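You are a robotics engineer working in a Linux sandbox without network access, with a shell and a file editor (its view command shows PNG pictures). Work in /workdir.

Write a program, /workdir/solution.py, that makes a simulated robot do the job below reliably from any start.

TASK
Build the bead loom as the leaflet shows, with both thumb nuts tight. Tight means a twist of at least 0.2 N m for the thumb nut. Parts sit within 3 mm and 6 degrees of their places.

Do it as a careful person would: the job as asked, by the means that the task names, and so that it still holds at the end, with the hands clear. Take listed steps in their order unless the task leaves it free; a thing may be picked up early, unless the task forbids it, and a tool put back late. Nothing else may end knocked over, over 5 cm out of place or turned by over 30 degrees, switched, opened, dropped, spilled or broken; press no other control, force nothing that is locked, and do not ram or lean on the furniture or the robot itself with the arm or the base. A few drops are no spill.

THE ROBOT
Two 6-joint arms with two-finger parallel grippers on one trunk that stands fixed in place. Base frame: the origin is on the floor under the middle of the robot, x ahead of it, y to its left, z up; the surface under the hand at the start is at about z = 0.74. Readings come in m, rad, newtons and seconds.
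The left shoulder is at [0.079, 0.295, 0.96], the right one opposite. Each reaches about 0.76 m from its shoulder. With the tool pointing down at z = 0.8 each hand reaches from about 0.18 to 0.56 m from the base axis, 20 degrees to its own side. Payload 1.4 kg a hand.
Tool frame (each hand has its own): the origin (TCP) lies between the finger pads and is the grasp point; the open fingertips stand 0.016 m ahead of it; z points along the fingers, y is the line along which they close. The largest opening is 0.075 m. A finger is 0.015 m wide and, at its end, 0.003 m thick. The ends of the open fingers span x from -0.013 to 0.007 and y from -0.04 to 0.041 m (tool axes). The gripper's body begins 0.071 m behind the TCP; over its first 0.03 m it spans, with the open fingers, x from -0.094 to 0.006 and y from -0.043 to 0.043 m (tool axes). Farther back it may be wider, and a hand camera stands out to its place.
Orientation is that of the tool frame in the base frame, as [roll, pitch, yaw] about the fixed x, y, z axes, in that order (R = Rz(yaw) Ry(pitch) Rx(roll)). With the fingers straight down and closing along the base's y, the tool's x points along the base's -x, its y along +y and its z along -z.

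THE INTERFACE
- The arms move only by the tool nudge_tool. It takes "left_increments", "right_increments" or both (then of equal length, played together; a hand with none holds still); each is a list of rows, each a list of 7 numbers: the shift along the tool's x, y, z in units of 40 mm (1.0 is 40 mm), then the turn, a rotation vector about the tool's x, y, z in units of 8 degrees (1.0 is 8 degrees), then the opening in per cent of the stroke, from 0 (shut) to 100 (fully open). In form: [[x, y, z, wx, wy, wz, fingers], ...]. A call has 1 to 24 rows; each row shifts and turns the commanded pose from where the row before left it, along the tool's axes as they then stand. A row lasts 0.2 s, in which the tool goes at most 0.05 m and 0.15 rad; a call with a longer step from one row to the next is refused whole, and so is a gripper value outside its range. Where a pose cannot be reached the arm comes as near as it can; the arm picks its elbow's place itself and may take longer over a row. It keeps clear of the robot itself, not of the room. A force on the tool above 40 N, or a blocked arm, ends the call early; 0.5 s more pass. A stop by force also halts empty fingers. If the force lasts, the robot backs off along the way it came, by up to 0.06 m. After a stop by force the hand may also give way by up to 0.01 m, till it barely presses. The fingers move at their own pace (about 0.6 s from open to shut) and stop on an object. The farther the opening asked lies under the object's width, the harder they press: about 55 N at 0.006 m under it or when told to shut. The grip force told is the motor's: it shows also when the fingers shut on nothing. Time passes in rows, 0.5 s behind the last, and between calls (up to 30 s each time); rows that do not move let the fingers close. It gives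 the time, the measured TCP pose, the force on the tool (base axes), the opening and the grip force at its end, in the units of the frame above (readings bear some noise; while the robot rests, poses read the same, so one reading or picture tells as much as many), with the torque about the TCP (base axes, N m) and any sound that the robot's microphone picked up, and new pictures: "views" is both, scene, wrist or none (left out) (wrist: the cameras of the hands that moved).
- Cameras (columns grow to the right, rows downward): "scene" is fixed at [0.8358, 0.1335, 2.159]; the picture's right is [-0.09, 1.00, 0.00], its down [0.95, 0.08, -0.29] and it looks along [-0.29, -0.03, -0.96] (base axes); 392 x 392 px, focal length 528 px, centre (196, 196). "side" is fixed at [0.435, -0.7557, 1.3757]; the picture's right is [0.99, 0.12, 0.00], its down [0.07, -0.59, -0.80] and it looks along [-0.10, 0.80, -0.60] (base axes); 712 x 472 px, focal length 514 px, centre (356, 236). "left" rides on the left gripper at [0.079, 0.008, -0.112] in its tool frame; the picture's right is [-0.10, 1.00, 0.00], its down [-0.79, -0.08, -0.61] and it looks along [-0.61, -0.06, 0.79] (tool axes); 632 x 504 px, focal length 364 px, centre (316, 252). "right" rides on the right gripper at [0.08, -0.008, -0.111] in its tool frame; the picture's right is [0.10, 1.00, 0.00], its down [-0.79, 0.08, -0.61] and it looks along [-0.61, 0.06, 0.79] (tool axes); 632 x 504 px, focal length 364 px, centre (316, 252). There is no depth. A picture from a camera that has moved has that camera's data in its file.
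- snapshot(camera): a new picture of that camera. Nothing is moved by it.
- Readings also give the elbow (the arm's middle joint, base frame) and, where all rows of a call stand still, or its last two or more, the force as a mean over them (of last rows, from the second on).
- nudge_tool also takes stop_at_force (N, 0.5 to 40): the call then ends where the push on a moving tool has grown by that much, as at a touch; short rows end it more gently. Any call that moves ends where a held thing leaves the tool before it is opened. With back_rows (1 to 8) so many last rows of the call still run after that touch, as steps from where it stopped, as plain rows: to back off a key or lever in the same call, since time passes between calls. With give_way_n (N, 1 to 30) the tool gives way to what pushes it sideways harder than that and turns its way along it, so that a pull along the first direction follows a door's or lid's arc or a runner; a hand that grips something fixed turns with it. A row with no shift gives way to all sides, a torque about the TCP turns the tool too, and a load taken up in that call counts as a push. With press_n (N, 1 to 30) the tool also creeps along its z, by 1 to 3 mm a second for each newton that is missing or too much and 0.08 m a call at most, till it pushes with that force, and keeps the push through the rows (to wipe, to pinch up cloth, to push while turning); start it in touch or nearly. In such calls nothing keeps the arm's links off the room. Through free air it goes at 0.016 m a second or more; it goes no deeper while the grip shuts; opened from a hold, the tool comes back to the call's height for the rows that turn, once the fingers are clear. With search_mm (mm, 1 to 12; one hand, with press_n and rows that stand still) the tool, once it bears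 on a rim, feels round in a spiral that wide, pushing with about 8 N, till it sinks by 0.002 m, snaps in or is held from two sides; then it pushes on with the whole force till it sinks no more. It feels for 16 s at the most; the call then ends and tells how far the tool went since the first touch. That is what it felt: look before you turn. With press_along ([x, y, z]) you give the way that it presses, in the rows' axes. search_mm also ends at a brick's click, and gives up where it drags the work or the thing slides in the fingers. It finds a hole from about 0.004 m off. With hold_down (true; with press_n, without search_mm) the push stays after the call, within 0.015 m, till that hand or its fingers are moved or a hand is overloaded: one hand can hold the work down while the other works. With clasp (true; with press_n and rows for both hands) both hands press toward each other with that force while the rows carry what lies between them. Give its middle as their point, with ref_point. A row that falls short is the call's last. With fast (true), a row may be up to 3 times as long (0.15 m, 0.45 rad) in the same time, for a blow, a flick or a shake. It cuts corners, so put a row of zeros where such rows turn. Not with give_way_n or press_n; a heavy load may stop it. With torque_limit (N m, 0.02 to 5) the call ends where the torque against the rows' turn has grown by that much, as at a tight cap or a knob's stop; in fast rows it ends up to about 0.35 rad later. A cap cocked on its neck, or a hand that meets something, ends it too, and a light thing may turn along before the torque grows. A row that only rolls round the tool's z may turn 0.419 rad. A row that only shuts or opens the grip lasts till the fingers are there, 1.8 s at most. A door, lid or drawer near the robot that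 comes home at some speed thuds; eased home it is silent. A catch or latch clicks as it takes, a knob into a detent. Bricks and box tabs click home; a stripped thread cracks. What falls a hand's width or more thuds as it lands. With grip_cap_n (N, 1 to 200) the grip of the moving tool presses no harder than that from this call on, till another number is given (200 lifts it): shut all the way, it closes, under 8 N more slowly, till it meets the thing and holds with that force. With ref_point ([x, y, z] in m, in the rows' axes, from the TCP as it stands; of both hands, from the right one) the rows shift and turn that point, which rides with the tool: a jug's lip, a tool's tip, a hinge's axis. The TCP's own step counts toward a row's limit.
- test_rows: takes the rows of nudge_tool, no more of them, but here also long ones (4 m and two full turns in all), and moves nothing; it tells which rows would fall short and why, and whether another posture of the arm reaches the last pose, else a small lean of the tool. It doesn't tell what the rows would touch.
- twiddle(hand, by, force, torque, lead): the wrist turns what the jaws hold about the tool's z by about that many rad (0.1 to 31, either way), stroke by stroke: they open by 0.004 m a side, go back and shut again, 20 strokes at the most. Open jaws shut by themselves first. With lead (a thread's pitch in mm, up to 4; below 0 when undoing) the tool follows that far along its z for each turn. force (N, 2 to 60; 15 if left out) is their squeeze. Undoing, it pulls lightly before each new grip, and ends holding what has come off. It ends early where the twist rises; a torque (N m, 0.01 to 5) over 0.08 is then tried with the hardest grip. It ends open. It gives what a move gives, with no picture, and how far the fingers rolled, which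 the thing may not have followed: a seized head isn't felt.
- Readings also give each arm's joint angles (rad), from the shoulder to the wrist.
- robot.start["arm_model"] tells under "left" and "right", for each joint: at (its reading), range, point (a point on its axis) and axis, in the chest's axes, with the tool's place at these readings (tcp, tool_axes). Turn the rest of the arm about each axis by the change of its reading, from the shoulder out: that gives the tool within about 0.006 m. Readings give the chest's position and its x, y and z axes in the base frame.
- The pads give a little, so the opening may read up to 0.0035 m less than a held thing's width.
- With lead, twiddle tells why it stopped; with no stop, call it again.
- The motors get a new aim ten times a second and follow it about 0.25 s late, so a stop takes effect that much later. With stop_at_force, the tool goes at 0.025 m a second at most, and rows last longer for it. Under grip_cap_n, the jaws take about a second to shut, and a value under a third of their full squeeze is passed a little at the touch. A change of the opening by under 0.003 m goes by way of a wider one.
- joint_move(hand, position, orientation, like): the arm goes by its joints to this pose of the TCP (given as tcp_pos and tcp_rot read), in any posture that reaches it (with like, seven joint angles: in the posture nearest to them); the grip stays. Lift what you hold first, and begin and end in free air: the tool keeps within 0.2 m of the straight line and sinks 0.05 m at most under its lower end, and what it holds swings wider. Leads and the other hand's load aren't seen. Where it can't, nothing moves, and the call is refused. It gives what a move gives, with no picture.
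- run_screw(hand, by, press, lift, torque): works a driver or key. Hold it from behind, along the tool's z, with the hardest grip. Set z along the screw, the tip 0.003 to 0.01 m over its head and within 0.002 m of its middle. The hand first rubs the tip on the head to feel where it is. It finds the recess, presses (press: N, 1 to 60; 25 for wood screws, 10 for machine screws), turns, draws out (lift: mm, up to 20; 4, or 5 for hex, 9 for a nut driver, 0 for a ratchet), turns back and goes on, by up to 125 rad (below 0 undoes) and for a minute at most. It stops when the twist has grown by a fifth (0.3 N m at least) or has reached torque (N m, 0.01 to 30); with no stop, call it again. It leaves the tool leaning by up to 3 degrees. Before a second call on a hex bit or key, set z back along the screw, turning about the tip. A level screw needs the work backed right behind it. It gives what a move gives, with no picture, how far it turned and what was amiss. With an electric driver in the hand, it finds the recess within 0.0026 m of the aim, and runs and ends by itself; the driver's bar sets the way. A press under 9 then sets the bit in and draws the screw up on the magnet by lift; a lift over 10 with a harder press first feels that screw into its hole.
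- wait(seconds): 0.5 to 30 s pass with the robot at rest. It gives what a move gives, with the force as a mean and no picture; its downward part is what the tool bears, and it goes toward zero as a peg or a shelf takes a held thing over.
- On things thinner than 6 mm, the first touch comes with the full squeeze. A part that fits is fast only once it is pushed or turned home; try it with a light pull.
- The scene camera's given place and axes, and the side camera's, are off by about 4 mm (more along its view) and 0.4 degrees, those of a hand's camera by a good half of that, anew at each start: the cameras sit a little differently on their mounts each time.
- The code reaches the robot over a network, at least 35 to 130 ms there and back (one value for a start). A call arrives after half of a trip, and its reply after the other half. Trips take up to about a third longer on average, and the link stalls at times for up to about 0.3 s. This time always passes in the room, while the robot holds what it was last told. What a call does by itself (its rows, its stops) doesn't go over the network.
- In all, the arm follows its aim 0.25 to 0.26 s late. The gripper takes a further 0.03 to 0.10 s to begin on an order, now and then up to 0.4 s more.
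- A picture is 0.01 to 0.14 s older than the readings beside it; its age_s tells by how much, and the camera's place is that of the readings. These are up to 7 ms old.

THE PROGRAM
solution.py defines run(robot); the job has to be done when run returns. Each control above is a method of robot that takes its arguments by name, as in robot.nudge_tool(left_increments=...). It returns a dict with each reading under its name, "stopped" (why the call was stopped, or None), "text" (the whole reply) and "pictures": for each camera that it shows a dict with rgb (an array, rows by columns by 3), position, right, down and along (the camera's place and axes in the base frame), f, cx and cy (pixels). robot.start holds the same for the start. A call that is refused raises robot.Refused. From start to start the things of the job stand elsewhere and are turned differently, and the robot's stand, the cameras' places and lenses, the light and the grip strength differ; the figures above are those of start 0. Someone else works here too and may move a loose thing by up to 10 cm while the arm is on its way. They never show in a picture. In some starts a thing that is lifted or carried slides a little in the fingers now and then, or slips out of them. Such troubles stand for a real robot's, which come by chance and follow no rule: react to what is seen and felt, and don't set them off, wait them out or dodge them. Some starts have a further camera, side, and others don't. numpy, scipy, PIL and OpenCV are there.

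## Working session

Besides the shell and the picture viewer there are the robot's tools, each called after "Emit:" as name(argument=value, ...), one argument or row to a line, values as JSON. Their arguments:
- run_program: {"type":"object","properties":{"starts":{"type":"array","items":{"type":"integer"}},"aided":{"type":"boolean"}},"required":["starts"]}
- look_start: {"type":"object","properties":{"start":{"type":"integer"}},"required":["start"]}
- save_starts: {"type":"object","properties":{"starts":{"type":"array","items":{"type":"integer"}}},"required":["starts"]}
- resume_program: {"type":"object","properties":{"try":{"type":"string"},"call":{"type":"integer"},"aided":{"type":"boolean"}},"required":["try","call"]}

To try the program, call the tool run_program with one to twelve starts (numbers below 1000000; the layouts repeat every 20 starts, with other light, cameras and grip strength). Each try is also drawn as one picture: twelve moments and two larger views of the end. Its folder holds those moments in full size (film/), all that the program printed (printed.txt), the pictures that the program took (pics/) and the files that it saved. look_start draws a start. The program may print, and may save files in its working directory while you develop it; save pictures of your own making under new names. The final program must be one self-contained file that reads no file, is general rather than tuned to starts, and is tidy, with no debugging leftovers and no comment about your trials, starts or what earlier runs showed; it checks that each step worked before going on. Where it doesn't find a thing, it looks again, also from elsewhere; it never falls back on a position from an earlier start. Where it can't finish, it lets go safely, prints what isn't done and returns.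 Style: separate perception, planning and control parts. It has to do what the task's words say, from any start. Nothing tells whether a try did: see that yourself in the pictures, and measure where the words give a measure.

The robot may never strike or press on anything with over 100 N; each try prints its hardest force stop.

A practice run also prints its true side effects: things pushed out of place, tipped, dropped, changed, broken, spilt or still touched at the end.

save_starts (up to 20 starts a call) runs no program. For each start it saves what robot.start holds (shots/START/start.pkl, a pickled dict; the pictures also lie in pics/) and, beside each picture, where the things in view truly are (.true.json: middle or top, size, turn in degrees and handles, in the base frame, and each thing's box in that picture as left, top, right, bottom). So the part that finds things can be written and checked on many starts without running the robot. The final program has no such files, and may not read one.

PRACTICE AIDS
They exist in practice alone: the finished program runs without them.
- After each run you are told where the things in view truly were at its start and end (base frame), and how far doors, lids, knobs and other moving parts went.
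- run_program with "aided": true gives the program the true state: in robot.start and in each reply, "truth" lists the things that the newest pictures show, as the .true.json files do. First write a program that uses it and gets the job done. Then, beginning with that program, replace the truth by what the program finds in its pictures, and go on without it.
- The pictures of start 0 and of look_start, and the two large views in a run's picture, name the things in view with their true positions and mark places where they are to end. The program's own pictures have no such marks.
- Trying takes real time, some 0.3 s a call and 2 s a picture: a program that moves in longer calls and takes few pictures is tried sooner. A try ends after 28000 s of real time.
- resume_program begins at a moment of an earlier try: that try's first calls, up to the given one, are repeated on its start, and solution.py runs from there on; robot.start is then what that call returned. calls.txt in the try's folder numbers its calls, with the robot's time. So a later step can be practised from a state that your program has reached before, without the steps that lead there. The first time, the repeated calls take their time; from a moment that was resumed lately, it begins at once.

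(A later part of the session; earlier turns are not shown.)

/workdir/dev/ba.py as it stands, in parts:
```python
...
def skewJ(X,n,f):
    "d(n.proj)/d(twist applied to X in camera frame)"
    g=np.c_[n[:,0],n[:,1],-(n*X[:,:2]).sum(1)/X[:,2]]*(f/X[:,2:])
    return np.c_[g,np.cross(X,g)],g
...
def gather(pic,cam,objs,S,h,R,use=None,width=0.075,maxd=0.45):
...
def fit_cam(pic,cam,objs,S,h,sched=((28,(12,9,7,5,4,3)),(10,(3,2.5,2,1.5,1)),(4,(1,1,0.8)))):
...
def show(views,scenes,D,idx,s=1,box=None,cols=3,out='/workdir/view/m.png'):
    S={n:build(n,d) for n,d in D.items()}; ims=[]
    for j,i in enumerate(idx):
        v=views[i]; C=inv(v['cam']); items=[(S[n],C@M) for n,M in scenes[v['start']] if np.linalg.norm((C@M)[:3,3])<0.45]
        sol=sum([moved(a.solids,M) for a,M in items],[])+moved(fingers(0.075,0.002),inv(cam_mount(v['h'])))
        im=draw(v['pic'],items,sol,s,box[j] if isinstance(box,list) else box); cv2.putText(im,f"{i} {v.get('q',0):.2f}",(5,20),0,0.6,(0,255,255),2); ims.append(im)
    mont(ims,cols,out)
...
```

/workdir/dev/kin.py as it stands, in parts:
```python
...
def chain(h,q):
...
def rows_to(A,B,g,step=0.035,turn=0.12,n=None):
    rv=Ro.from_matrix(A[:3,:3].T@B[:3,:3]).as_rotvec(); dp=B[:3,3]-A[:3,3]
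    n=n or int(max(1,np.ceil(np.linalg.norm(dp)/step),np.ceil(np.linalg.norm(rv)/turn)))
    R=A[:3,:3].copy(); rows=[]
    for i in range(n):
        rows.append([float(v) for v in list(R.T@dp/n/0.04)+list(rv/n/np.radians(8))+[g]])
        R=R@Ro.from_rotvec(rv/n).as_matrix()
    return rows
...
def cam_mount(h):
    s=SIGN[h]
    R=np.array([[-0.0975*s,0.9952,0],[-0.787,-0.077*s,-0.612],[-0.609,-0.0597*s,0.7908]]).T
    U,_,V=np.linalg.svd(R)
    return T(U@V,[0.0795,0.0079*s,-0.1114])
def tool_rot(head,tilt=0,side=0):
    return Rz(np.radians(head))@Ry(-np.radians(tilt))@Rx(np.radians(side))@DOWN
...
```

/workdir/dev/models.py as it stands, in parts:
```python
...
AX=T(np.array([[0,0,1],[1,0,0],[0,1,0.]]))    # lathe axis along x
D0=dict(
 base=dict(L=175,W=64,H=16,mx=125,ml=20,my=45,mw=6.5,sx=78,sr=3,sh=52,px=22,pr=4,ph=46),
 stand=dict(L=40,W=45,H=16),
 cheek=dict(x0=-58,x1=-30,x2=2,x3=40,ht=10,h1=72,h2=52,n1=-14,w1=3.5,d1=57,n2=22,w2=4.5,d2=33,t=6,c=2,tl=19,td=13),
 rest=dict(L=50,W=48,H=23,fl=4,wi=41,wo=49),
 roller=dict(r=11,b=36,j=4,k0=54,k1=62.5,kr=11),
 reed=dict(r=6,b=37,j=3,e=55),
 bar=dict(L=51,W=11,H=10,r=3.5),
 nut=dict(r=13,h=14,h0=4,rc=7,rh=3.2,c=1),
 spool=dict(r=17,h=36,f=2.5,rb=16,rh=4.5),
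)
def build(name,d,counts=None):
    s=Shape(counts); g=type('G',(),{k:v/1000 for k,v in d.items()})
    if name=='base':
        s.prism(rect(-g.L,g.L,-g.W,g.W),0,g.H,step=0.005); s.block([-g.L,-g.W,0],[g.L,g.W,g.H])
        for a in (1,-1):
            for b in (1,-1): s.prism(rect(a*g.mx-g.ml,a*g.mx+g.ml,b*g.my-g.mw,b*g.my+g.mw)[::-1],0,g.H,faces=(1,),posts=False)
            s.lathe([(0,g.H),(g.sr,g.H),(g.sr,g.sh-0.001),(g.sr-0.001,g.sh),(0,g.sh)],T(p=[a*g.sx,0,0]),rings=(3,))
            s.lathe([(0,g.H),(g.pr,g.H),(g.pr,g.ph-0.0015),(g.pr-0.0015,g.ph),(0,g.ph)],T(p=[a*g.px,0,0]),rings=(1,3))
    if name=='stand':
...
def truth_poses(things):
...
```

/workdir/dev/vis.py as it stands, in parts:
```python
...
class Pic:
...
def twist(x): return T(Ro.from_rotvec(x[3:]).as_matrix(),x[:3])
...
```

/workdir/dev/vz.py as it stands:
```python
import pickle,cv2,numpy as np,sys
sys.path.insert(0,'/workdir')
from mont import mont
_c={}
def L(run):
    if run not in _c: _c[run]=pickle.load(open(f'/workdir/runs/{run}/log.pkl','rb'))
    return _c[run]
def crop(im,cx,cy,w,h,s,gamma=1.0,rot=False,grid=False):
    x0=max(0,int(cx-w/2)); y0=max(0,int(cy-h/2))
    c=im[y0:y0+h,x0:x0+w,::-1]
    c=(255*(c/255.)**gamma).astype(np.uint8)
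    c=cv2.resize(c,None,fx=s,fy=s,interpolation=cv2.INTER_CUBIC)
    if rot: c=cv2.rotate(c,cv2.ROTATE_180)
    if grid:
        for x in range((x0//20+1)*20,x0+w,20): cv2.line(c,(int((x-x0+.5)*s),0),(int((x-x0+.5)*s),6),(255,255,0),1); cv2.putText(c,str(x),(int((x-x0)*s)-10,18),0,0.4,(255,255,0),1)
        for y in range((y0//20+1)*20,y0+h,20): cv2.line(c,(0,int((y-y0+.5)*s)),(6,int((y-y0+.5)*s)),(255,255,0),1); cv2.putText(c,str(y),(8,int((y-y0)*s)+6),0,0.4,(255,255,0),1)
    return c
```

```bash
cd /workdir/dev; cat > t2.py <<'EOF'
from ba import *
views,scenes,D=pickle.load(open('ba.pkl','rb'))
f=lambda st,i:[k for k,v in enumerate(views) if v['start']==st and v['i']==i][0]
b=lambda x,y,w=200,h=160:(x-w/2,y-h/2,x+w/2,y+h/2)
show(views,scenes,D,[f(17,14),f(12,8),f(17,17),f(17,5),f(17,4),f(17,23),f(12,28),f(17,34),f(17,30)],s=3.2,box=[b(315,170),b(315,170),b(340,120),b(400,160),b(130,100),b(315,160),b(315,160),b(315,160),b(315,160)])
for st in scenes:
    o=scenes[st]
    for k,(n,M) in enumerate(o):
        if n in('stand','rest') and M[1,3]<0:
            for n2,M2 in o:
                if n2 in('cheek','roller','reed') and np.linalg.norm((M2-M)[:3,3])<0.05:
                    A=inv(M)@M2; print(st,n,n2,A[:3,3]*1000,np.degrees(Ro.from_matrix(A[:3,:3]).as_rotvec()))
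EOF
python3 t2.py
```

```text
0 stand cheek [ 0.47 24.01 16.  ] [-0.   -0.    0.03]
0 stand cheek [  0.5  -23.95  16.  ] [-0.   -0.    0.08]
0 rest roller [ 0.12 23.54 19.04] [ 0.   -0.   -0.07]
0 rest reed [  0.23 -25.04  19.84] [ 0.   -0.   -0.03]
6 stand cheek [ 0.58 24.04 16.  ] [ 0.   -0.    0.07]
6 stand cheek [  0.61 -24.    16.  ] [-0.    0.    0.02]
6 rest roller [-0.01 23.45 19.16] [ 0.   -0.    0.04]
6 rest reed [ -0.71 -25.39  21.53] [ 0.   -0.    0.17]
12 stand cheek [ 0.55 24.14 16.  ] [ 0. -0. -0.]
12 stand cheek [  0.46 -23.82  16.  ] [-0.    0.   -0.05]
12 rest roller [-0.03 23.37 19.1 ] [ 0.   -0.    0.07]
12 rest reed [ -0.31 -26.2   21.5 ] [ 0.   -0.    0.04]
17 stand cheek [ 0.64 24.05 16.  ] [-0.    0.    0.05]
17 stand cheek [  0.6  -23.96  16.  ] [-0.    0.    0.06]
17 rest roller [-0.03 23.35 19.15] [ 0.   -0.   -0.03]
17 rest reed [ -0.15 -26.38  21.25] [ 0.  -0.  -0.3]
```

View /workdir/view/m.png

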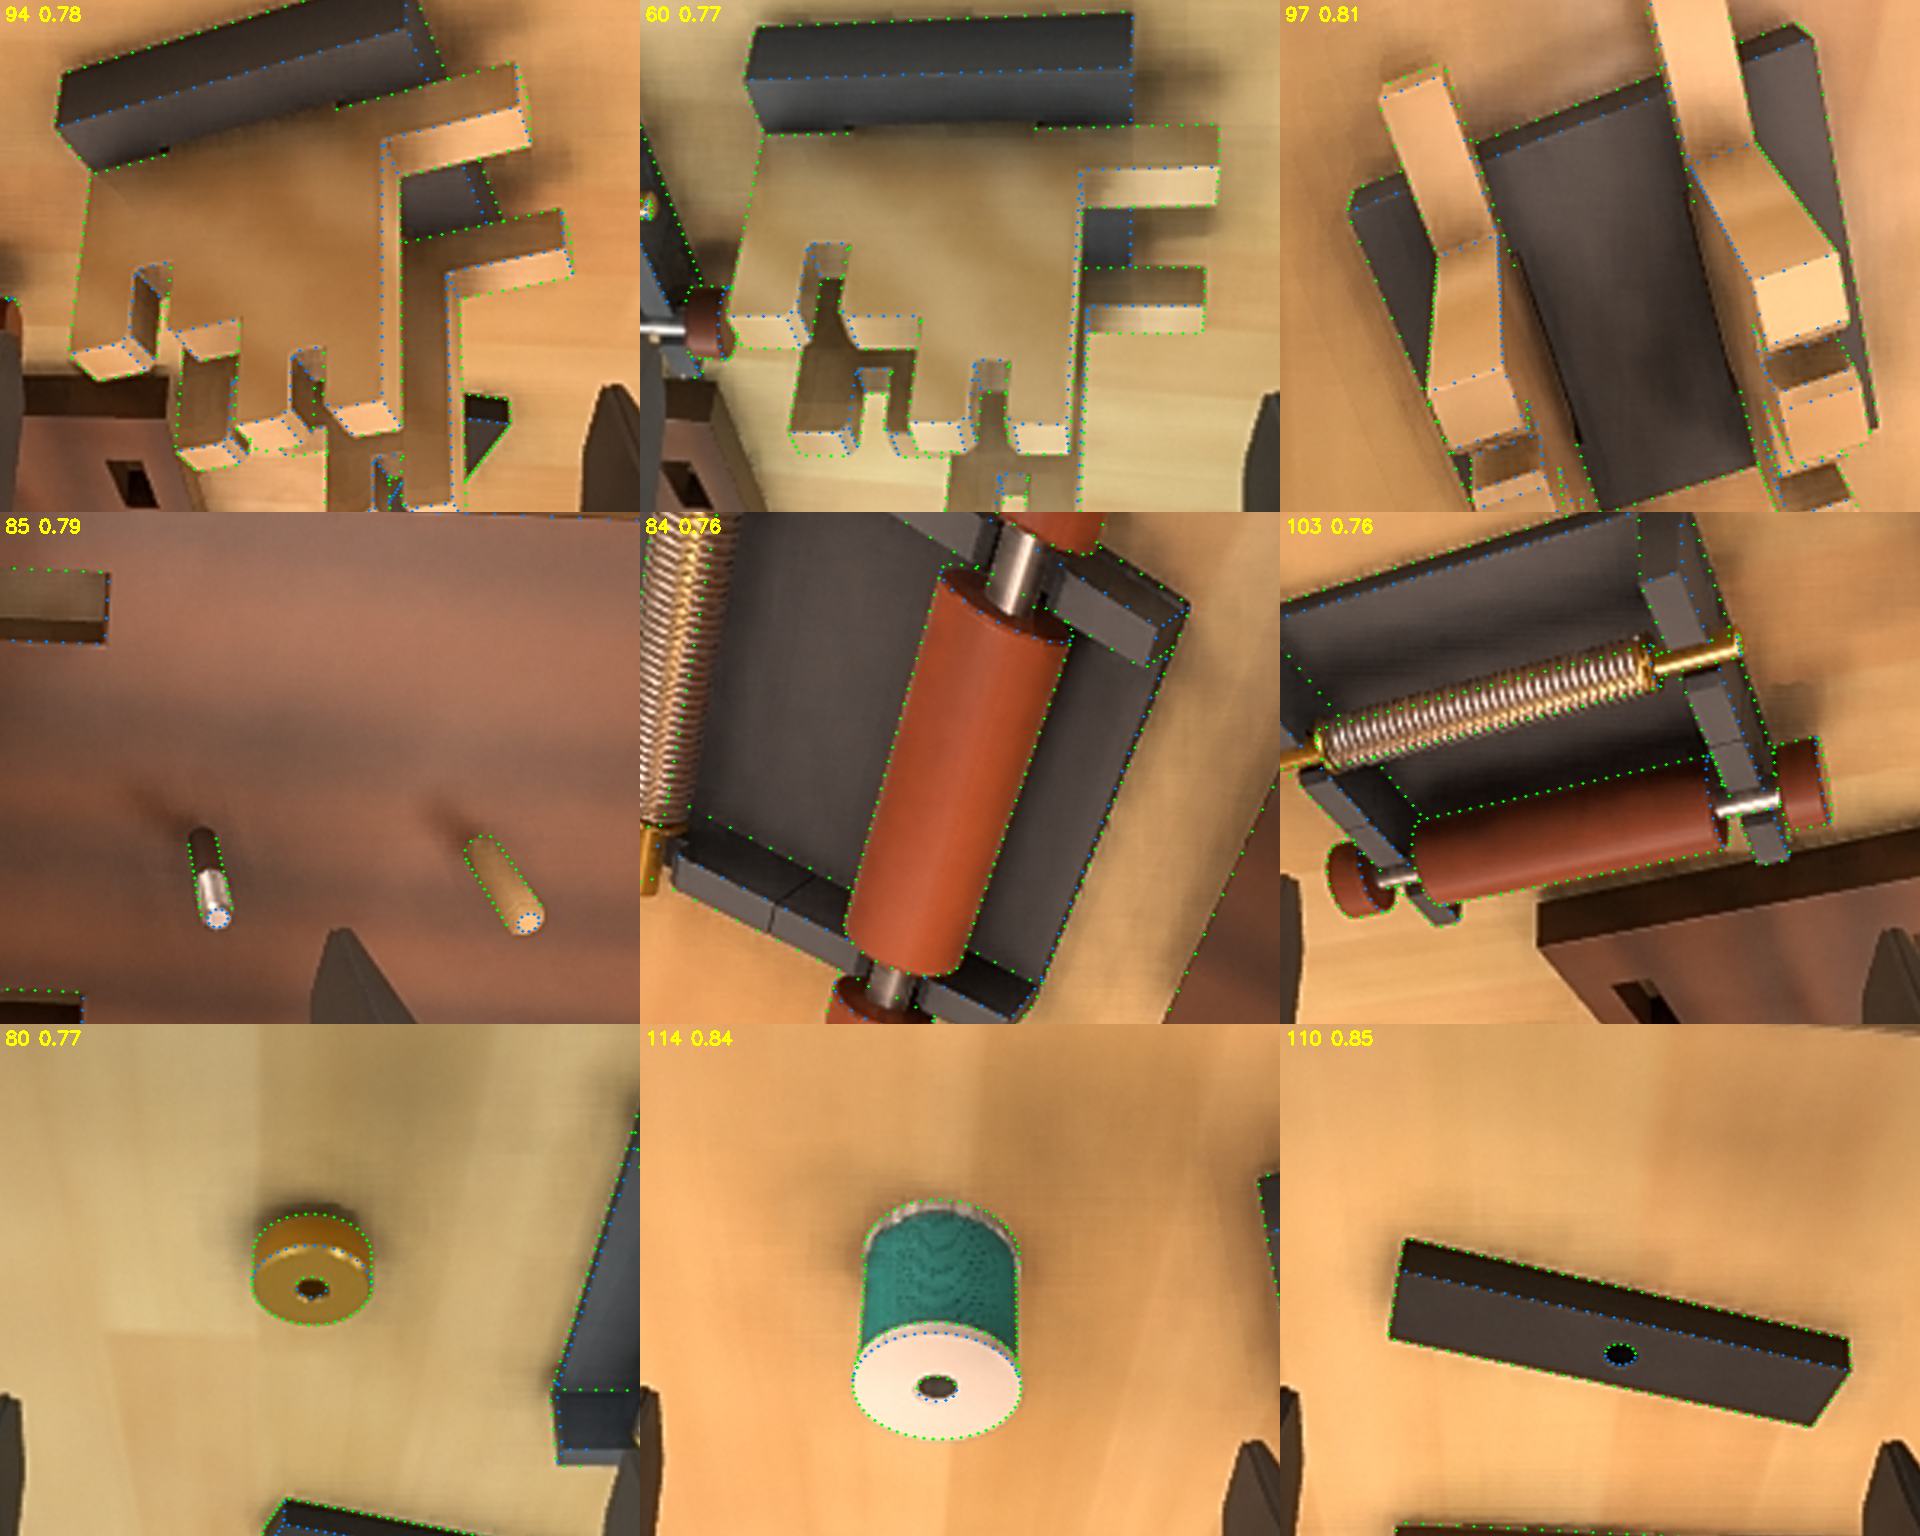

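```bash
cd /workdir/dev; export OMP_NUM_THREADS=1 OPENBLAS_NUM_THREADS=1; cat > t3.py <<'EOF'
from ba import *
from scipy.optimize import least_squares
views,scenes,D=pickle.load(open('ba.pkl','rb'))
def grav(h,q):
    A,ax,E=chain(h,q)
    com=[(1,[0,0,0.132],1.2),(2,[0.12,0,0.05],0.9),(3,[0.02,0,-0.05],0.45),(4,[0,0,-0.03],0.4),(5,[0,0,-0.09],0.7)]
    tau=np.zeros(6)
    for k,c,m in com:
        P=A[k][:3,:3]@c+A[k][:3,3]
        for j in range(k+1): tau[j]+=np.cross(P-A[j][:3,3],[0,0,-9.81*m])@ax[j]
    return tau
def log6(M): return np.r_[M[:3,3]*1000,np.degrees(Ro.from_matrix(M[:3,:3]).as_rotvec())]
if __name__=='__main__':
  for st in scenes:
    V=[v for v in views if v['start']==st and v['q']>0.7]; h='right'
    Q=[ik(h,v['pic'].cam@inv(cam_mount(h))) for v in V]; G=[grav(h,q) for q in Q]
    lag=[np.sign(q-ik(h,L(f'004_start{st}')[v['i']][2])) for q,v in zip(Q,V)]
    raw=np.array([log6(inv(v['pic'].cam@inv(cam_mount(h)))@v['cam']@inv(cam_mount(h))) for v in V])
    print(st,'raw mean',raw.mean(0),'std',raw.std(0))
    for mode in range(4):
        def res(x,full=False):
            out=[]
            for v,q,g,l in zip(V,Q,G,lag):
                dq=x[:6]+(x[12:18]*g if mode>0 else 0)+(x[18:24]*np.tanh(g/0.05) if mode>1 else 0)+(x[24:30]*l if mode>2 else 0)
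                E=fk(h,q+dq/1000)@cam_mount(h)@twist(x[6:12]/1000)
                out.append(log6(inv(E)@v['cam']))
            if full: return np.array(out)
            return np.r_[(np.array(out)/[.5,.5,.5,.15,.15,.15]).ravel(),x/30]
        s=least_squares(res,np.zeros(30),loss='soft_l1'); x=s.x
        print('  mode',mode,'rms',res(x,True).std(0),'off',x[:6].round(1),'mount',x[6:12].round(1),'\n        comp',x[12:18].round(1),'bl',x[18:24].round(1),'lag',x[24:].round(1))
EOF
python3 t3.py
```

```text
0 raw mean [-1.15 -0.31 -6.94  1.36 -1.18 -2.01] std [1.45 1.6  1.09 1.2  1.42 0.4 ]
  mode 0 rms [1.55 1.86 0.86 0.25 0.24 0.21] off [ 18.2 -18.3  39.1 -50.7  33.9  -9. ] mount [-1.3  6.7 -7.1  0.1  2.4 -9.2] 
        comp [0. 0. 0. 0. 0. 0.] bl [0. 0. 0. 0. 0. 0.] lag [0. 0. 0. 0. 0. 0.]
  mode 1 rms [1.38 1.28 0.89 0.24 0.26 0.23] off [ 17.9 -38.4  27.7 -40.7  34.5  -9. ] mount [-1.2  4.8 -5.  -2.8  2.4 -9.3] 
        comp [-0.   1.9  1.2  6.1 13.5  0. ] bl [0. 0. 0. 0. 0. 0.] lag [0. 0. 0. 0. 0. 0.]
  mode 2 rms [1.37 1.28 0.92 0.22 0.27 0.22] off [ 18.  -19.4  14.8 -17.4  34.2  -9. ] mount [-1.2  4.7 -4.8 -4.   1.8 -9.7] 
        comp [-0.   1.9  0.8 10.2 11.2  0. ] bl [  0.  -19.4  14.8 -24.6   1.6   0. ] lag [0. 0. 0. 0. 0. 0.]
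  mode 3 rms [1.25 1.18 0.89 0.19 0.18 0.24] off [ 18.1 -18.4  16.7 -25.4  34.2  -8. ] mount [-1.   5.4 -5.6 -2.7  1.6 -8.7] 
        comp [ 0.   1.9  0.3 11.1  8.9 -0. ] bl [  0.  -18.3  16.7 -21.2   0.8  -0. ] lag [1.4 2.3 1.9 0.9 1.2 3.8]
6 raw mean [ 3.22 -0.63 -0.18 -1.79  1.58  1.58] std [3.64 3.39 1.21 1.41 1.66 0.64]
  mode 0 rms [2.35 2.14 1.3  0.44 0.34 0.36] off [-24.7  21.8 -23.7  42.2 -34.5   0.6] mount [-0.5  1.9 -0.   3.9  4.6  4.5] 
        comp [0. 0. 0. 0. 0. 0.] bl [0. 0. 0. 0. 0. 0.] lag [0. 0. 0. 0. 0. 0.]
  mode 1 rms [2.35 1.79 1.36 0.31 0.34 0.39] off [-24.7  31.5 -23.7  41.8 -34.8   0.4] mount [-0.4  0.9  0.9  1.5  4.2  3.8] 
        comp [ 0.  -1.2 -0.7 18.8  9.5  0. ] bl [0. 0. 0. 0. 0. 0.] lag [0. 0. 0. 0. 0. 0.]
  mode 2 rms [2.35 1.83 1.27 0.28 0.36 0.35] off [-24.4  16.  -15.9  76.9 -33.9   0.4] mount [-0.5  0.5  1.3 -1.   4.2  3.8] 
        comp [-0.  -1.2  0.4 22.1 -8.1  0. ] bl [  0.   16.  -15.9 -33.1   5.5   0. ] lag [0. 0. 0. 0. 0. 0.]
  mode 3 rms [2.22 1.64 1.12 0.27 0.22 0.23] off [-24.9  15.8 -22.2  55.7 -32.6   1.6] mount [-0.4 -0.6  1.2 -0.6  4.   5.1] 
        comp [-0.  -0.8  1.6 17.4 -9.7 -0. ] bl [  0.   15.8 -22.2  -5.5   5.5   0. ] lag [ 3.5 -0.5 -3.1  1.   1.8  7.1]
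12 raw mean [-0.08  2.21 -0.64  0.39 -2.03  2.74] std [1.9  2.57 2.01 2.03 1.12 0.71]
  mode 0 rms [3.78 2.86 1.58 0.42 0.3  0.23] off [   0.5  -31.    76.7 -100.5    1.1   28. ] mount [  2.2   5.8  -5.7  -0.4 -13.7  18.7] 
        comp [0. 0. 0. 0. 0. 0.] bl [0. 0. 0. 0. 0. 0.] lag [0. 0. 0. 0. 0. 0.]
  mode 1 rms [3.29 2.25 1.42 0.32 0.37 0.26] off [  2.  -58.9  24.9 -73.    1.9  28.8] mount [  2.1   1.4  -1.   -7.3 -13.9  19.3] 
        comp [-0.   2.2  8.1 -2.4 29.   0. ] bl [0. 0. 0. 0. 0. 0.] lag [0. 0. 0. 0. 0. 0.]
  mode 2 rms [3.31 2.24 1.44 0.31 0.37 0.26] off [  2.  -29.5  12.5 -72.6   2.1  28.8] mount [  2.1   1.4  -1.1  -7.8 -13.9  19.2] 
        comp [-0.   2.3  8.  -1.5 19.4 -0. ] bl [  0.  -29.5  12.5  -0.7   2.7   0. ] lag [0. 0. 0. 0. 0. 0.]
  mode 3 rms [3.23 2.05 1.36 0.3  0.31 0.28] off [  1.4 -25.9  14.3 -81.3   2.9  28.8] mount [  2.3   3.3  -2.7  -6.8 -13.2  19.8] 
        comp [ 0.   2.2  7.8 -5.   3.6  0. ] bl [  0.  -25.9  14.3   1.3   3.5   0. ] lag [-0.1  4.2  5.6  4.3  2.4  3. ]
17 raw mean [ 1.81  0.51 -2.51 -0.31  0.64  1.3 ] std [2.65 1.91 1.09 0.7  0.55 0.3 ]
  mode 0 rms [1.85 1.61 1.21 0.28 0.25 0.26] off [ -6.4  15.3 -18.7  20.8  -5.7   8.4] mount [ 1.7  1.4 -3.4 -0.3 -2.8  8.1] 
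        comp [0. 0. 0. 0. 0. 0.] bl [0. 0. 0. 0. 0. 0.] lag [0. 0. 0. 0. 0. 0.]
  mode 1 rms [1.88 1.49 1.1  0.27 0.23 0.27] off [ -6.3  20.9 -61.6  18.6  -5.3   8.5] mount [ 1.5  1.7 -3.3 -1.3 -2.7  8.4] 
        comp [ 0.  -0.6  8.8  4.6 -0.9  0. ] bl [0. 0. 0. 0. 0. 0.] lag [0. 0. 0. 0. 0. 0.]
  mode 2 rms [1.88 1.49 1.07 0.28 0.23 0.26] off [ -6.3  10.8 -31.8  18.2  -4.9   8.5] mount [ 1.5  1.8 -3.2 -1.9 -2.6  8.5] 
        comp [ -0.   -0.7   9.2   3.4 -11.5  -0. ] bl [  0.   10.8 -31.8   1.1   2.8   0. ] lag [0. 0. 0. 0. 0. 0.]
  mode 3 rms [1.68 1.24 1.06 0.19 0.18 0.16] off [ -6.6   9.  -30.3  23.   -5.9   8.6] mount [ 1.9  1.3 -2.9 -2.5 -2.8  8.3] 
        comp [  0.   -0.2   8.1   0.2 -24.3   0. ] bl [ -0.    9.  -30.3   0.8   3.5  -0. ] lag [ 2.8  0.8 -1.5  2.3  3.3  2.7]
```

```bash
cd /workdir/dev; export OMP_NUM_THREADS=1 OPENBLAS_NUM_THREADS=1; cat > t4.py <<'EOF'
from t3 import *
S={n:build(n,d) for n,d in D.items()}
for st in scenes:
    V=[v for v in views if v['start']==st and v['q']>0.7]; h='right'
    Q=[ik(h,v['pic'].cam@inv(cam_mount(h))) for v in V]; G=[grav(h,q) for q in Q]
    lag=[np.sign(q-ik(h,L(f'004_start{st}')[v['i']][2])) for q,v in zip(Q,V)]
    Wt=[]
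    for v in V:
        v['pic'].im=v['pic'].rgb.astype(np.float32)
        g=gather(v['pic'],v['cam'],scenes[st],S,h,2,maxd=0.36); X,uv,nr=[np.concatenate([a[j] for a in g]) for j in (3,4,5)]
        J,_=skewJ(X,nr,364); Cv=np.linalg.inv(J.T@J/2**2)+np.diag([.0003**2]*3+[.001**2]*3)
        Wt.append(np.linalg.cholesky(np.linalg.inv(Cv)).T)
    for mode in range(4):
        def res(x,full=False):
            out=[];o2=[]
            for v,q,g,l,w in zip(V,Q,G,lag,Wt):
                dq=x[:6]+(x[12:18]*g if mode>0 else 0)+(x[18:24]*np.tanh(g/0.05) if mode>2 else 0)+(x[24:30]*l if mode>1 else 0)
                E=twist(np.r_[x[30:33],0,0,x[33]]/1000)@fk(h,q+dq/1000)@cam_mount(h)@twist(x[6:12]/1000)
                e=log6(inv(E)@v['cam']); out.append(e); o2.append(w@(e*np.r_[[.001]*3,[np.pi/180]*3]))
            if full: return np.array(out)
            return np.r_[np.array(o2).ravel(),x/np.r_[[30]*6,[3]*3,[5]*3,[10]*18,5,5,1,10]]
        s=least_squares(res,np.zeros(34),loss='soft_l1'); x=s.x
        print(st,'mode',mode,'cost %.0f'%s.cost,'mad',1.48*np.median(np.abs(res(x,True)),0),'off',x[:6].round(1),'mount',x[6:12].round(1),'\n        comp',x[12:18].round(1),'bl',x[18:24].round(1),'lag',x[24:30].round(1),'w',x[30:].round(1))
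EOF
python3 t4.py
```

```text
0 mode 0 cost 199 mad [1.18 1.07 0.42 0.29 0.31 0.24] off [ 15.5  -1.6  12.1 -37.5  32.1 -22.4] mount [ 0.1  5.4 -5.4 -2.  -2.1 -2.4] 
        comp [-0.  0. -0.  0. -0. -0.] bl [ 0. -0.  0.  0. -0.  0.] lag [-0. -0.  0.  0. -0.  0.] w [-4.3 -0.2  1.4 -2.5]
0 mode 1 cost 156 mad [1.15 0.79 0.45 0.13 0.32 0.18] off [ 15.2 -23.8  12.4 -35.6  33.5 -21.6] mount [-0.1  4.3 -4.4 -2.1 -1.9 -2.1] 
        comp [-0.   1.3  1.2  6.5  4.5 -0. ] bl [-0.  0. -0. -0.  0. -0.] lag [-0.  0. -0. -0.  0.  0.] w [-2.9  0.5  0.6 -1.4]
0 mode 2 cost 113 mad [0.5  0.7  0.44 0.17 0.18 0.13] off [ 14.9 -21.8   8.6 -34.3  33.  -21.2] mount [-0.3  4.5 -4.4 -1.2 -1.7 -1.8] 
        comp [ 0.   1.3  1.2  5.4  1.1 -0. ] bl [ 0. -0.  0.  0.  0. -0.] lag [1.7 1.4 0.5 1.  0.6 2.6] w [-3.7  0.4  0.2 -2. ]
0 mode 3 cost 111 mad [0.52 0.75 0.37 0.15 0.17 0.12] off [ 15.4 -19.8   9.9 -29.   33.2 -20.8] mount [-0.3  4.3 -4.1 -2.  -1.8 -1.9] 
        comp [ 0.   1.3  0.5  8.4 -5.5 -0. ] bl [ 0.  -1.9  1.1 -5.3  2.2 -0. ] lag [1.7 1.3 0.4 0.8 0.5 2.7] w [-3.8  0.2  0.2 -2.1]
6 mode 0 cost 354 mad [0.97 1.33 0.95 0.64 0.51 0.29] off [-20.8  -1.3  29.2  19.5 -36.3   6.6] mount [ 0.5  4.5 -4.7 -0.4  1.1  0.8] 
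        comp [-0. -0. -0. -0.  0.  0.] bl [-0. -0. -0.  0. -0.  0.] lag [ 0.  0.  0. -0.  0.  0.] w [10.6 -0.6 -1.   3.6]
6 mode 1 cost 295 mad [1.27 0.82 0.89 0.34 0.45 0.48] off [-23.2 -13.8  21.5  20.5 -34.9   4.5] mount [ 0.6 -0.4  0.3 -1.9  1.9  1.3] 
        comp [ 0.   0.7  1.2 21.4 19.2 -0. ] bl [-0.  0.  0.  0. -0.  0.] lag [ 0.  0.  0. -0.  0. -0.] w [11.   0.3  3.2  3.7]
6 mode 2 cost 163 mad [0.83 0.58 0.63 0.24 0.29 0.17] off [-24.5 -15.2  25.1  24.1 -35.3   7. ] mount [ 0.5  0.8 -1.6 -0.8  2.   1.5] 
        comp [-0.   1.1 -0.1 13.5 12.6  0. ] bl [ 0.  0.  0.  0. -0.  0.] lag [2.6 1.8 0.5 3.3 2.1 7.3] w [10.7  0.5  1.1  3.7]
6 mode 3 cost 158 mad [0.85 0.58 0.58 0.31 0.22 0.18] off [-24.3 -12.1  24.7  23.9 -34.6   7.1] mount [ 0.5  0.8 -1.5 -1.7  2.2  1.6] 
        comp [ 0.   1.  -0.8 15.1 -0.3 -0. ] bl [-0.  -1.3  2.2  0.4  3.5  0. ] lag [2.8 1.8 0.6 3.4 1.8 7.3] w [10.5  0.4  1.1  3.6]
12 mode 0 cost 274 mad [0.7  1.03 0.87 0.38 0.27 0.31] off [  9.8  -1.7  10.7 -62.4  -0.9  53.5] mount [ 0.5  1.3 -0.1 -1.3 -0.7  0.2] 
        comp [ 0. -0. -0. -0. -0. -0.] bl [-0. -0. -0.  0. -0.  0.] lag [ 0.  0.  0.  0. -0. -0.] w [-9.7 -5.   1.2 -6. ]
12 mode 1 cost 226 mad [0.66 0.88 0.63 0.36 0.25 0.22] off [  9.3 -23.5  -9.2 -62.2  -0.3  53.5] mount [ 0.2 -0.8  2.1 -3.9 -0.6  0.4] 
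        comp [ 0.   1.2  6.5  2.7 15.7  0. ] bl [ 0. -0. -0.  0.  0. -0.] lag [ 0.  0.  0.  0. -0.  0.] w [-7.4 -4.1  2.7 -5.4]
12 mode 2 cost 198 mad [0.8  0.82 0.68 0.25 0.15 0.21] off [  9.  -20.5  -7.7 -66.7   0.9  53.8] mount [ 0.3  0.4  0.9 -1.6 -0.   0.8] 
        comp [-0.   1.1  6.8 -2.8  2.8  0. ] bl [-0.  0. -0. -0.  0.  0.] lag [0.6 2.1 1.8 2.1 1.5 2.5] w [-7.5 -3.8  2.3 -5.4]
12 mode 3 cost 195 mad [0.84 0.71 0.71 0.25 0.16 0.22] off [  8.9 -18.5  -7.5 -64.9   1.2  53.6] mount [ 0.3  0.2  1.3 -2.6  0.1  0.8] 
        comp [ 0.   1.1  6.5 -1.9 -5.2 -0. ] bl [ 0.  -1.8 -0.8  0.3  2.5 -0. ] lag [0.6 2.1 1.9 2.2 1.6 2.4] w [-7.8 -3.7  2.3 -5.5]
17 mode 0 cost 291 mad [0.93 1.45 0.53 0.31 0.25 0.23] off [ 4.5  6.1  6.4  8.4 -9.2 30.5] mount [ 2.   2.9 -5.7 -1.2 -2.4 -1.8] 
        comp [ 0.  0. -0. -0.  0.  0.] bl [ 0. -0.  0. -0. -0. -0.] lag [ 0. -0. -0.  0. -0. -0.] w [ 5.7 -6.1 -0.   4.4]
17 mode 1 cost 264 mad [0.84 1.09 0.47 0.23 0.24 0.21] off [  4.2 -11.    1.2  12.4  -8.7  30.7] mount [ 1.8  1.6 -4.1 -1.4 -2.2 -1.6] 
        comp [0.  1.  1.4 7.3 5.3 0. ] bl [-0. -0.  0.  0. -0.  0.] lag [0. 0. 0. 0. 0. 0.] w [ 6.4 -5.6 -0.6  4.7]
17 mode 2 cost 146 mad [0.56 0.79 0.5  0.15 0.12 0.16] off [  2.4 -15.    4.7  17.3  -8.5  29.6] mount [ 1.9  0.9 -3.7 -2.7 -1.4 -1. ] 
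        comp [ 0.   1.5 -0.2  7.7  3.8  0. ] bl [ 0.  0.  0.  0.  0. -0.] lag [ 2.4  1.3 -0.5  1.4  2.3  2.7] w [ 5.9 -4.9 -1.   4.3]
17 mode 3 cost 145 mad [0.57 0.78 0.48 0.17 0.12 0.15] off [  2.4 -13.    3.5  16.2  -8.5  29.7] mount [ 1.9  0.9 -3.6 -3.1 -1.5 -1.1] 
        comp [-0.   1.4 -0.1  7.2  0.9  0. ] bl [-0.  -1.3  0.4  1.3  1.   0. ] lag [ 2.4  1.4 -0.4  1.5  2.3  2.7] w [ 5.9 -4.9 -0.8  4.3]
```

```bash
cd /workdir; python3 - <<'EOF'
import re
s=open('dev/models.py').read()
a=s.index('D0=dict('); b=s.index('def build')
s=s[:a]+'''D0=dict(
 base=dict(L=175,W=63.85,H=16.4,mx=125.2,ml=20.45,my=45,mw=6.4,sx=82.1,sr=2.9,sh=51.2,px=24,pr=3.4,ph=47.6),
 stand=dict(L=39.9,W=44.9,H=15.1),
 cheek=dict(x0=-57.9,x1=-29.9,x2=-0.1,x3=39.9,ht=11.3,h1=71.4,h2=47.35,n1=-15,w1=3.3,d1=57.5,n2=21.1,w2=4.3,d2=29.4,t=5.9,c=2,tl=20,td=13),
 rest=dict(L=50,W=47.9,H=22.2,fl=4.2,wi=41.15,wo=49.1),
 roller=dict(r=11,b=37.3,j=3.8,k0=52.7,k1=62.05,kr=9.8),
 reed=dict(r=5.6,b=37.2,j=2.8,e=54.3),
 bar=dict(L=50.9,W=10.95,H=9.2,r=3.4),
 nut=dict(r=12.85,h=12.7,h0=4.2,rc=7,rh=3.3,c=1),
 spool=dict(r=16.95,h=35.4,f=2.6,rb=16.2,rh=4.0),
)
'''+s[b:]
open('dev/models.py','w').write(s)
EOF
cat > solution.py <<'EOF'
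import sys,time,pickle,os
sys.path.insert(0,'/workdir/dev')
from ba import *
def run(robot):
    r=robot.start
    log=[]; out=open('out.txt','w')
    S={n:build(n,d) for n,d in D0.items()}
    cmd={h:tcp(r,h) for h in SIGN}
    objs=truth_poses(r['truth'] if isinstance(r['truth'],list) else r['truth']['things'])
    def go(h,B,g=100,still=1,tag='',step=0.045,**kw):
        nonlocal r
        rows=rows_to(cmd[h],B,g,step,0.14)+[[0]*6+[g]]*still
        while len(rows)>24:
            robot.nudge_tool(**{h+'_increments':rows[:24]}); rows=rows[24:]
        r=robot.nudge_tool(**{h+'_increments':rows},**kw)
        cmd[h]=B
        E=tcp(r,h)
        print(tag,h,B[:3,3]*1000,'err',(E-B)[:3,3]*1000,'F',r[h+'_wrist_force'],r[h+'_width'],r[h+'_gripper_force'],r['stopped'],r['clock'],file=out,flush=True)
        log.append((h,tag,B,r))
    def snap(c,tag):
        x=robot.snapshot(camera=c); log.append((c,tag,cmd.get(c),{**r,**x}))
    def true(h):
        pic=Pic(r['pictures'][h]); cam,q,n=fit_cam(pic,pic.cam,objs,S,h); print('fit',q,n,file=out)
        return cam@inv(cam_mount(h))
    def servo(h,G,g,n=2):
        for k in range(n):
            go(h,cmd[h]@inv(true(h))@G,g,views='wrist',tag='servo')
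    go('left',T(tool_rot(0,-15),[0.36,0.36,0.93]))
    go('right',T(tool_rot(0,-15),[0.36,-0.36,0.93]))
    for g in (100,75,50,30,14,0):
        for h in SIGN: go(h,cmd[h],g,still=4,tag='finger',views='wrist')
    # right hand shown to the left camera
    go('left',T(tool_rot(-75,25),[0.33,0.10,0.99]),0)
    for hd,g in ((0,100),(30,100),(60,100),(100,100),(0,0),(-45,0)):
        go('right',T(tool_rot(hd,0),[0.33,-0.07,0.91]),g,still=3); snap('left','hand')
    go('left',T(tool_rot(-75,25),[0.33,0.16,0.99]),100)
    ch=max([M for n,M in objs if n=='cheek' and M[1,3]<0],key=lambda M:M[1,3])
    G=ch@T(tool_rot(0,10),[-0.015,0,0.066])
    go('right',T(p=[0,0,0.06])@G,40,views='wrist')
    servo('right',T(p=[0,0,0.04])@G,40)
    go('right',T(p=[0,0,-0.04])@cmd['right'],40,views='wrist',step=0.015,tag='down')
    servo('right',G,40,1)
    go('right',cmd['right'],0,still=5,views='wrist',tag='shut')
    go('right',T(p=[0,0,0.09])@cmd['right'],0,views='wrist',step=0.015,tag='lift')
    go('left',T(tool_rot(-75,35),[0.33,0.08,0.96]),100)
    for hd,z in ((0,0.96),(40,0.96),(80,0.96),(100,0.96),(0,1.0),(90,1.0)):
        go('right',T(tool_rot(hd,10),[0.35,-0.06,z]),0,still=2,views='wrist',tag='held'); snap('left','shown')
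    go('right',T(tool_rot(0,10),[0.33,-0.3,0.96]),0)
    # push the base by a stud
    b=[M for n,M in objs if n=='base'][0]
    st=max([b@T(p=[s*0.082,0,0]) for s in (1,-1)],key=lambda M:M[1,3])
    G=T(tool_rot(-10,15),st[:3,3]+[0,0,0.04])
    go('left',T(p=[0,0,0.08])@G,50,views='wrist')
    servo('left',T(p=[0,0,0.04])@G,50)
    go('left',T(p=[0,0,-0.04])@cmd['left'],50,views='wrist',step=0.015,tag='down')
    go('left',cmd['left'],0,still=5,views='wrist',tag='shut')
    for k in range(6):
        go('left',T(p=[0,0.012,0])@cmd['left'],0,step=0.006,tag='pull',still=2)
    go('left',cmd['left'],50,still=4,views='wrist',tag='open')
    go('left',T(p=[0,0,0.1])@cmd['left'],50,views='wrist')
    pickle.dump(log,open('log.pkl','wb'))
EOF
```

```text
(no output)
```

Emit:
run_program(
  starts=[17,4],
  aided=true,
)

```text
start 17: the program ran to its end; ended at 94 s after 62 calls; force stops 0; side effects: loom cheek10 is still touched; picture: runs/005_start17/film.png
truly, at the start (base frame, m): loom base middle [0.472, 0.047, 0.766], turned -86.0 degrees; loom cheek middle [0.396, 0.32, 0.785], turned 5.0 degrees; loom cheek middle [0.4, 0.272, 0.785], turned 5.0 degrees; warp roller middle [0.656, 0.3, 0.76], turned -69.0 degrees; spring reed middle [0.673, 0.255, 0.76], turned -69.0 degrees; clamp bar middle [0.373, 0.476, 0.745], turned -88.0 degrees; teal thread spool middle [0.387, -0.353, 0.758], turned -19.0 degrees; loom cheek middle [0.361, -0.215, 0.785], turned 24.0 degrees; loom cheek middle [0.38, -0.259, 0.785], turned 24.0 degrees; warp roller middle [0.519, -0.178, 0.76], turned -87.0 degrees; spring reed middle [0.522, -0.226, 0.76], turned -87.0 degrees; clamp bar middle [0.328, -0.073, 0.745], turned -10.0 degrees; red thread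 spool middle [0.329, 0.388, 0.758], turned 117.0 degrees; thumb nut middle [0.322, 0.16, 0.747], turned 96.0 degrees; thumb nut middle [0.588, -0.022, 0.747], turned -159.0 degrees; cheek stand middle [0.379, -0.233, 0.748], turned 24.0 degrees
truly, at the end (base frame, m): loom base middle [0.476, 0.091, 0.766], turned -88.0 degrees; loom cheek middle [0.396, 0.33, 0.785], turned 4.0 degrees; loom cheek middle [0.399, 0.283, 0.785], turned 4.0 degrees; warp roller middle [0.656, 0.3, 0.76], turned -69.0 degrees; spring reed middle [0.673, 0.255, 0.76], turned -69.0 degrees; clamp bar middle [0.373, 0.476, 0.745], turned -88.0 degrees; teal thread spool middle [0.387, -0.353, 0.758], turned -19.0 degrees; loom cheek middle [0.236, -0.276, 0.924], turned -25.0 degrees; loom cheek middle [0.377, -0.261, 0.785], turned 27.0 degrees; warp roller middle [0.519, -0.178, 0.76], turned -87.0 degrees; spring reed middle [0.522, -0.226, 0.76], turned -87.0 degrees; clamp bar middle [0.328, -0.073, 0.745], turned -10.0 degrees; red thread spool middle [0.329, 0.388, 0.758], turned 117.0 degrees; thumb nut middle [0.322, 0.16, 0.747], turned 96.0 degrees; thumb nut middle [0.588, -0.022, 0.747], turned -159.0 degrees; cheek stand middle [0.406, 0.308, 0.748], turned 4.0 degrees

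start 4: the program ran to its end; ended at 95 s after 62 calls; force stops 0; side effects: loom cheek10 is still touched; picture: runs/005_start4/film.png
truly, at the start (base frame, m): loom base middle [0.471, 0.048, 0.766], turned -85.0 degrees; loom cheek middle [0.326, 0.337, 0.785], turned -3.0 degrees; loom cheek middle [0.324, 0.289, 0.785], turned -3.0 degrees; warp roller middle [0.541, 0.323, 0.76], turned -86.0 degrees; spring reed middle [0.544, 0.275, 0.76], turned -86.0 degrees; clamp bar middle [0.528, 0.401, 0.745], turned 75.0 degrees; teal thread spool middle [0.416, -0.388, 0.758], turned -78.0 degrees; loom cheek middle [0.388, -0.171, 0.785], turned -3.0 degrees; loom cheek middle [0.385, -0.219, 0.785], turned -3.0 degrees; warp roller middle [0.595, -0.204, 0.76], turned -92.0 degrees; spring reed middle [0.593, -0.253, 0.76], turned -92.0 degrees; clamp bar middle [0.46, -0.295, 0.745], turned 99.0 degrees; red thread spool middle [0.306, 0.152, 0.758], turned 0.0 degrees; thumb nut middle [0.583, 0.0, 0.747], turned 54.0 degrees; thumb nut middle [0.346, -0.298, 0.747], turned -3.0 degrees; cheek stand middle [0.334, 0.313, 0.748], turned -3.0 degrees
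truly, at the end (base frame, m): loom base middle [0.472, 0.093, 0.766], turned -88.0 degrees; loom cheek middle [0.326, 0.337, 0.785], turned -3.0 degrees; loom cheek middle [0.324, 0.289, 0.785], turned -3.0 degrees; warp roller middle [0.545, 0.341, 0.76], turned -90.0 degrees; spring reed middle [0.545, 0.293, 0.76], turned -90.0 degrees; clamp bar middle [0.528, 0.401, 0.745], turned 75.0 degrees; teal thread spool middle [0.416, -0.388, 0.758], turned -78.0 degrees; loom cheek middle [0.245, -0.279, 0.926], turned -26.0 degrees; loom cheek middle [0.382, -0.221, 0.785], turned 0.0 degrees; warp roller middle [0.595, -0.204, 0.76], turned -92.0 degrees; spring reed middle [0.593, -0.253, 0.76], turned -92.0 degrees; clamp bar middle [0.46, -0.295, 0.745], turned 99.0 degrees; red thread spool middle [0.306, 0.152, 0.758], turned 0.0 degrees; thumb nut middle [0.583, 0.0, 0.747], turned 54.0 degrees; thumb nut middle [0.346, -0.298, 0.747], turned -3.0 degrees; roller rest middle [0.545, 0.318, 0.751], turned -90.0 degrees
```

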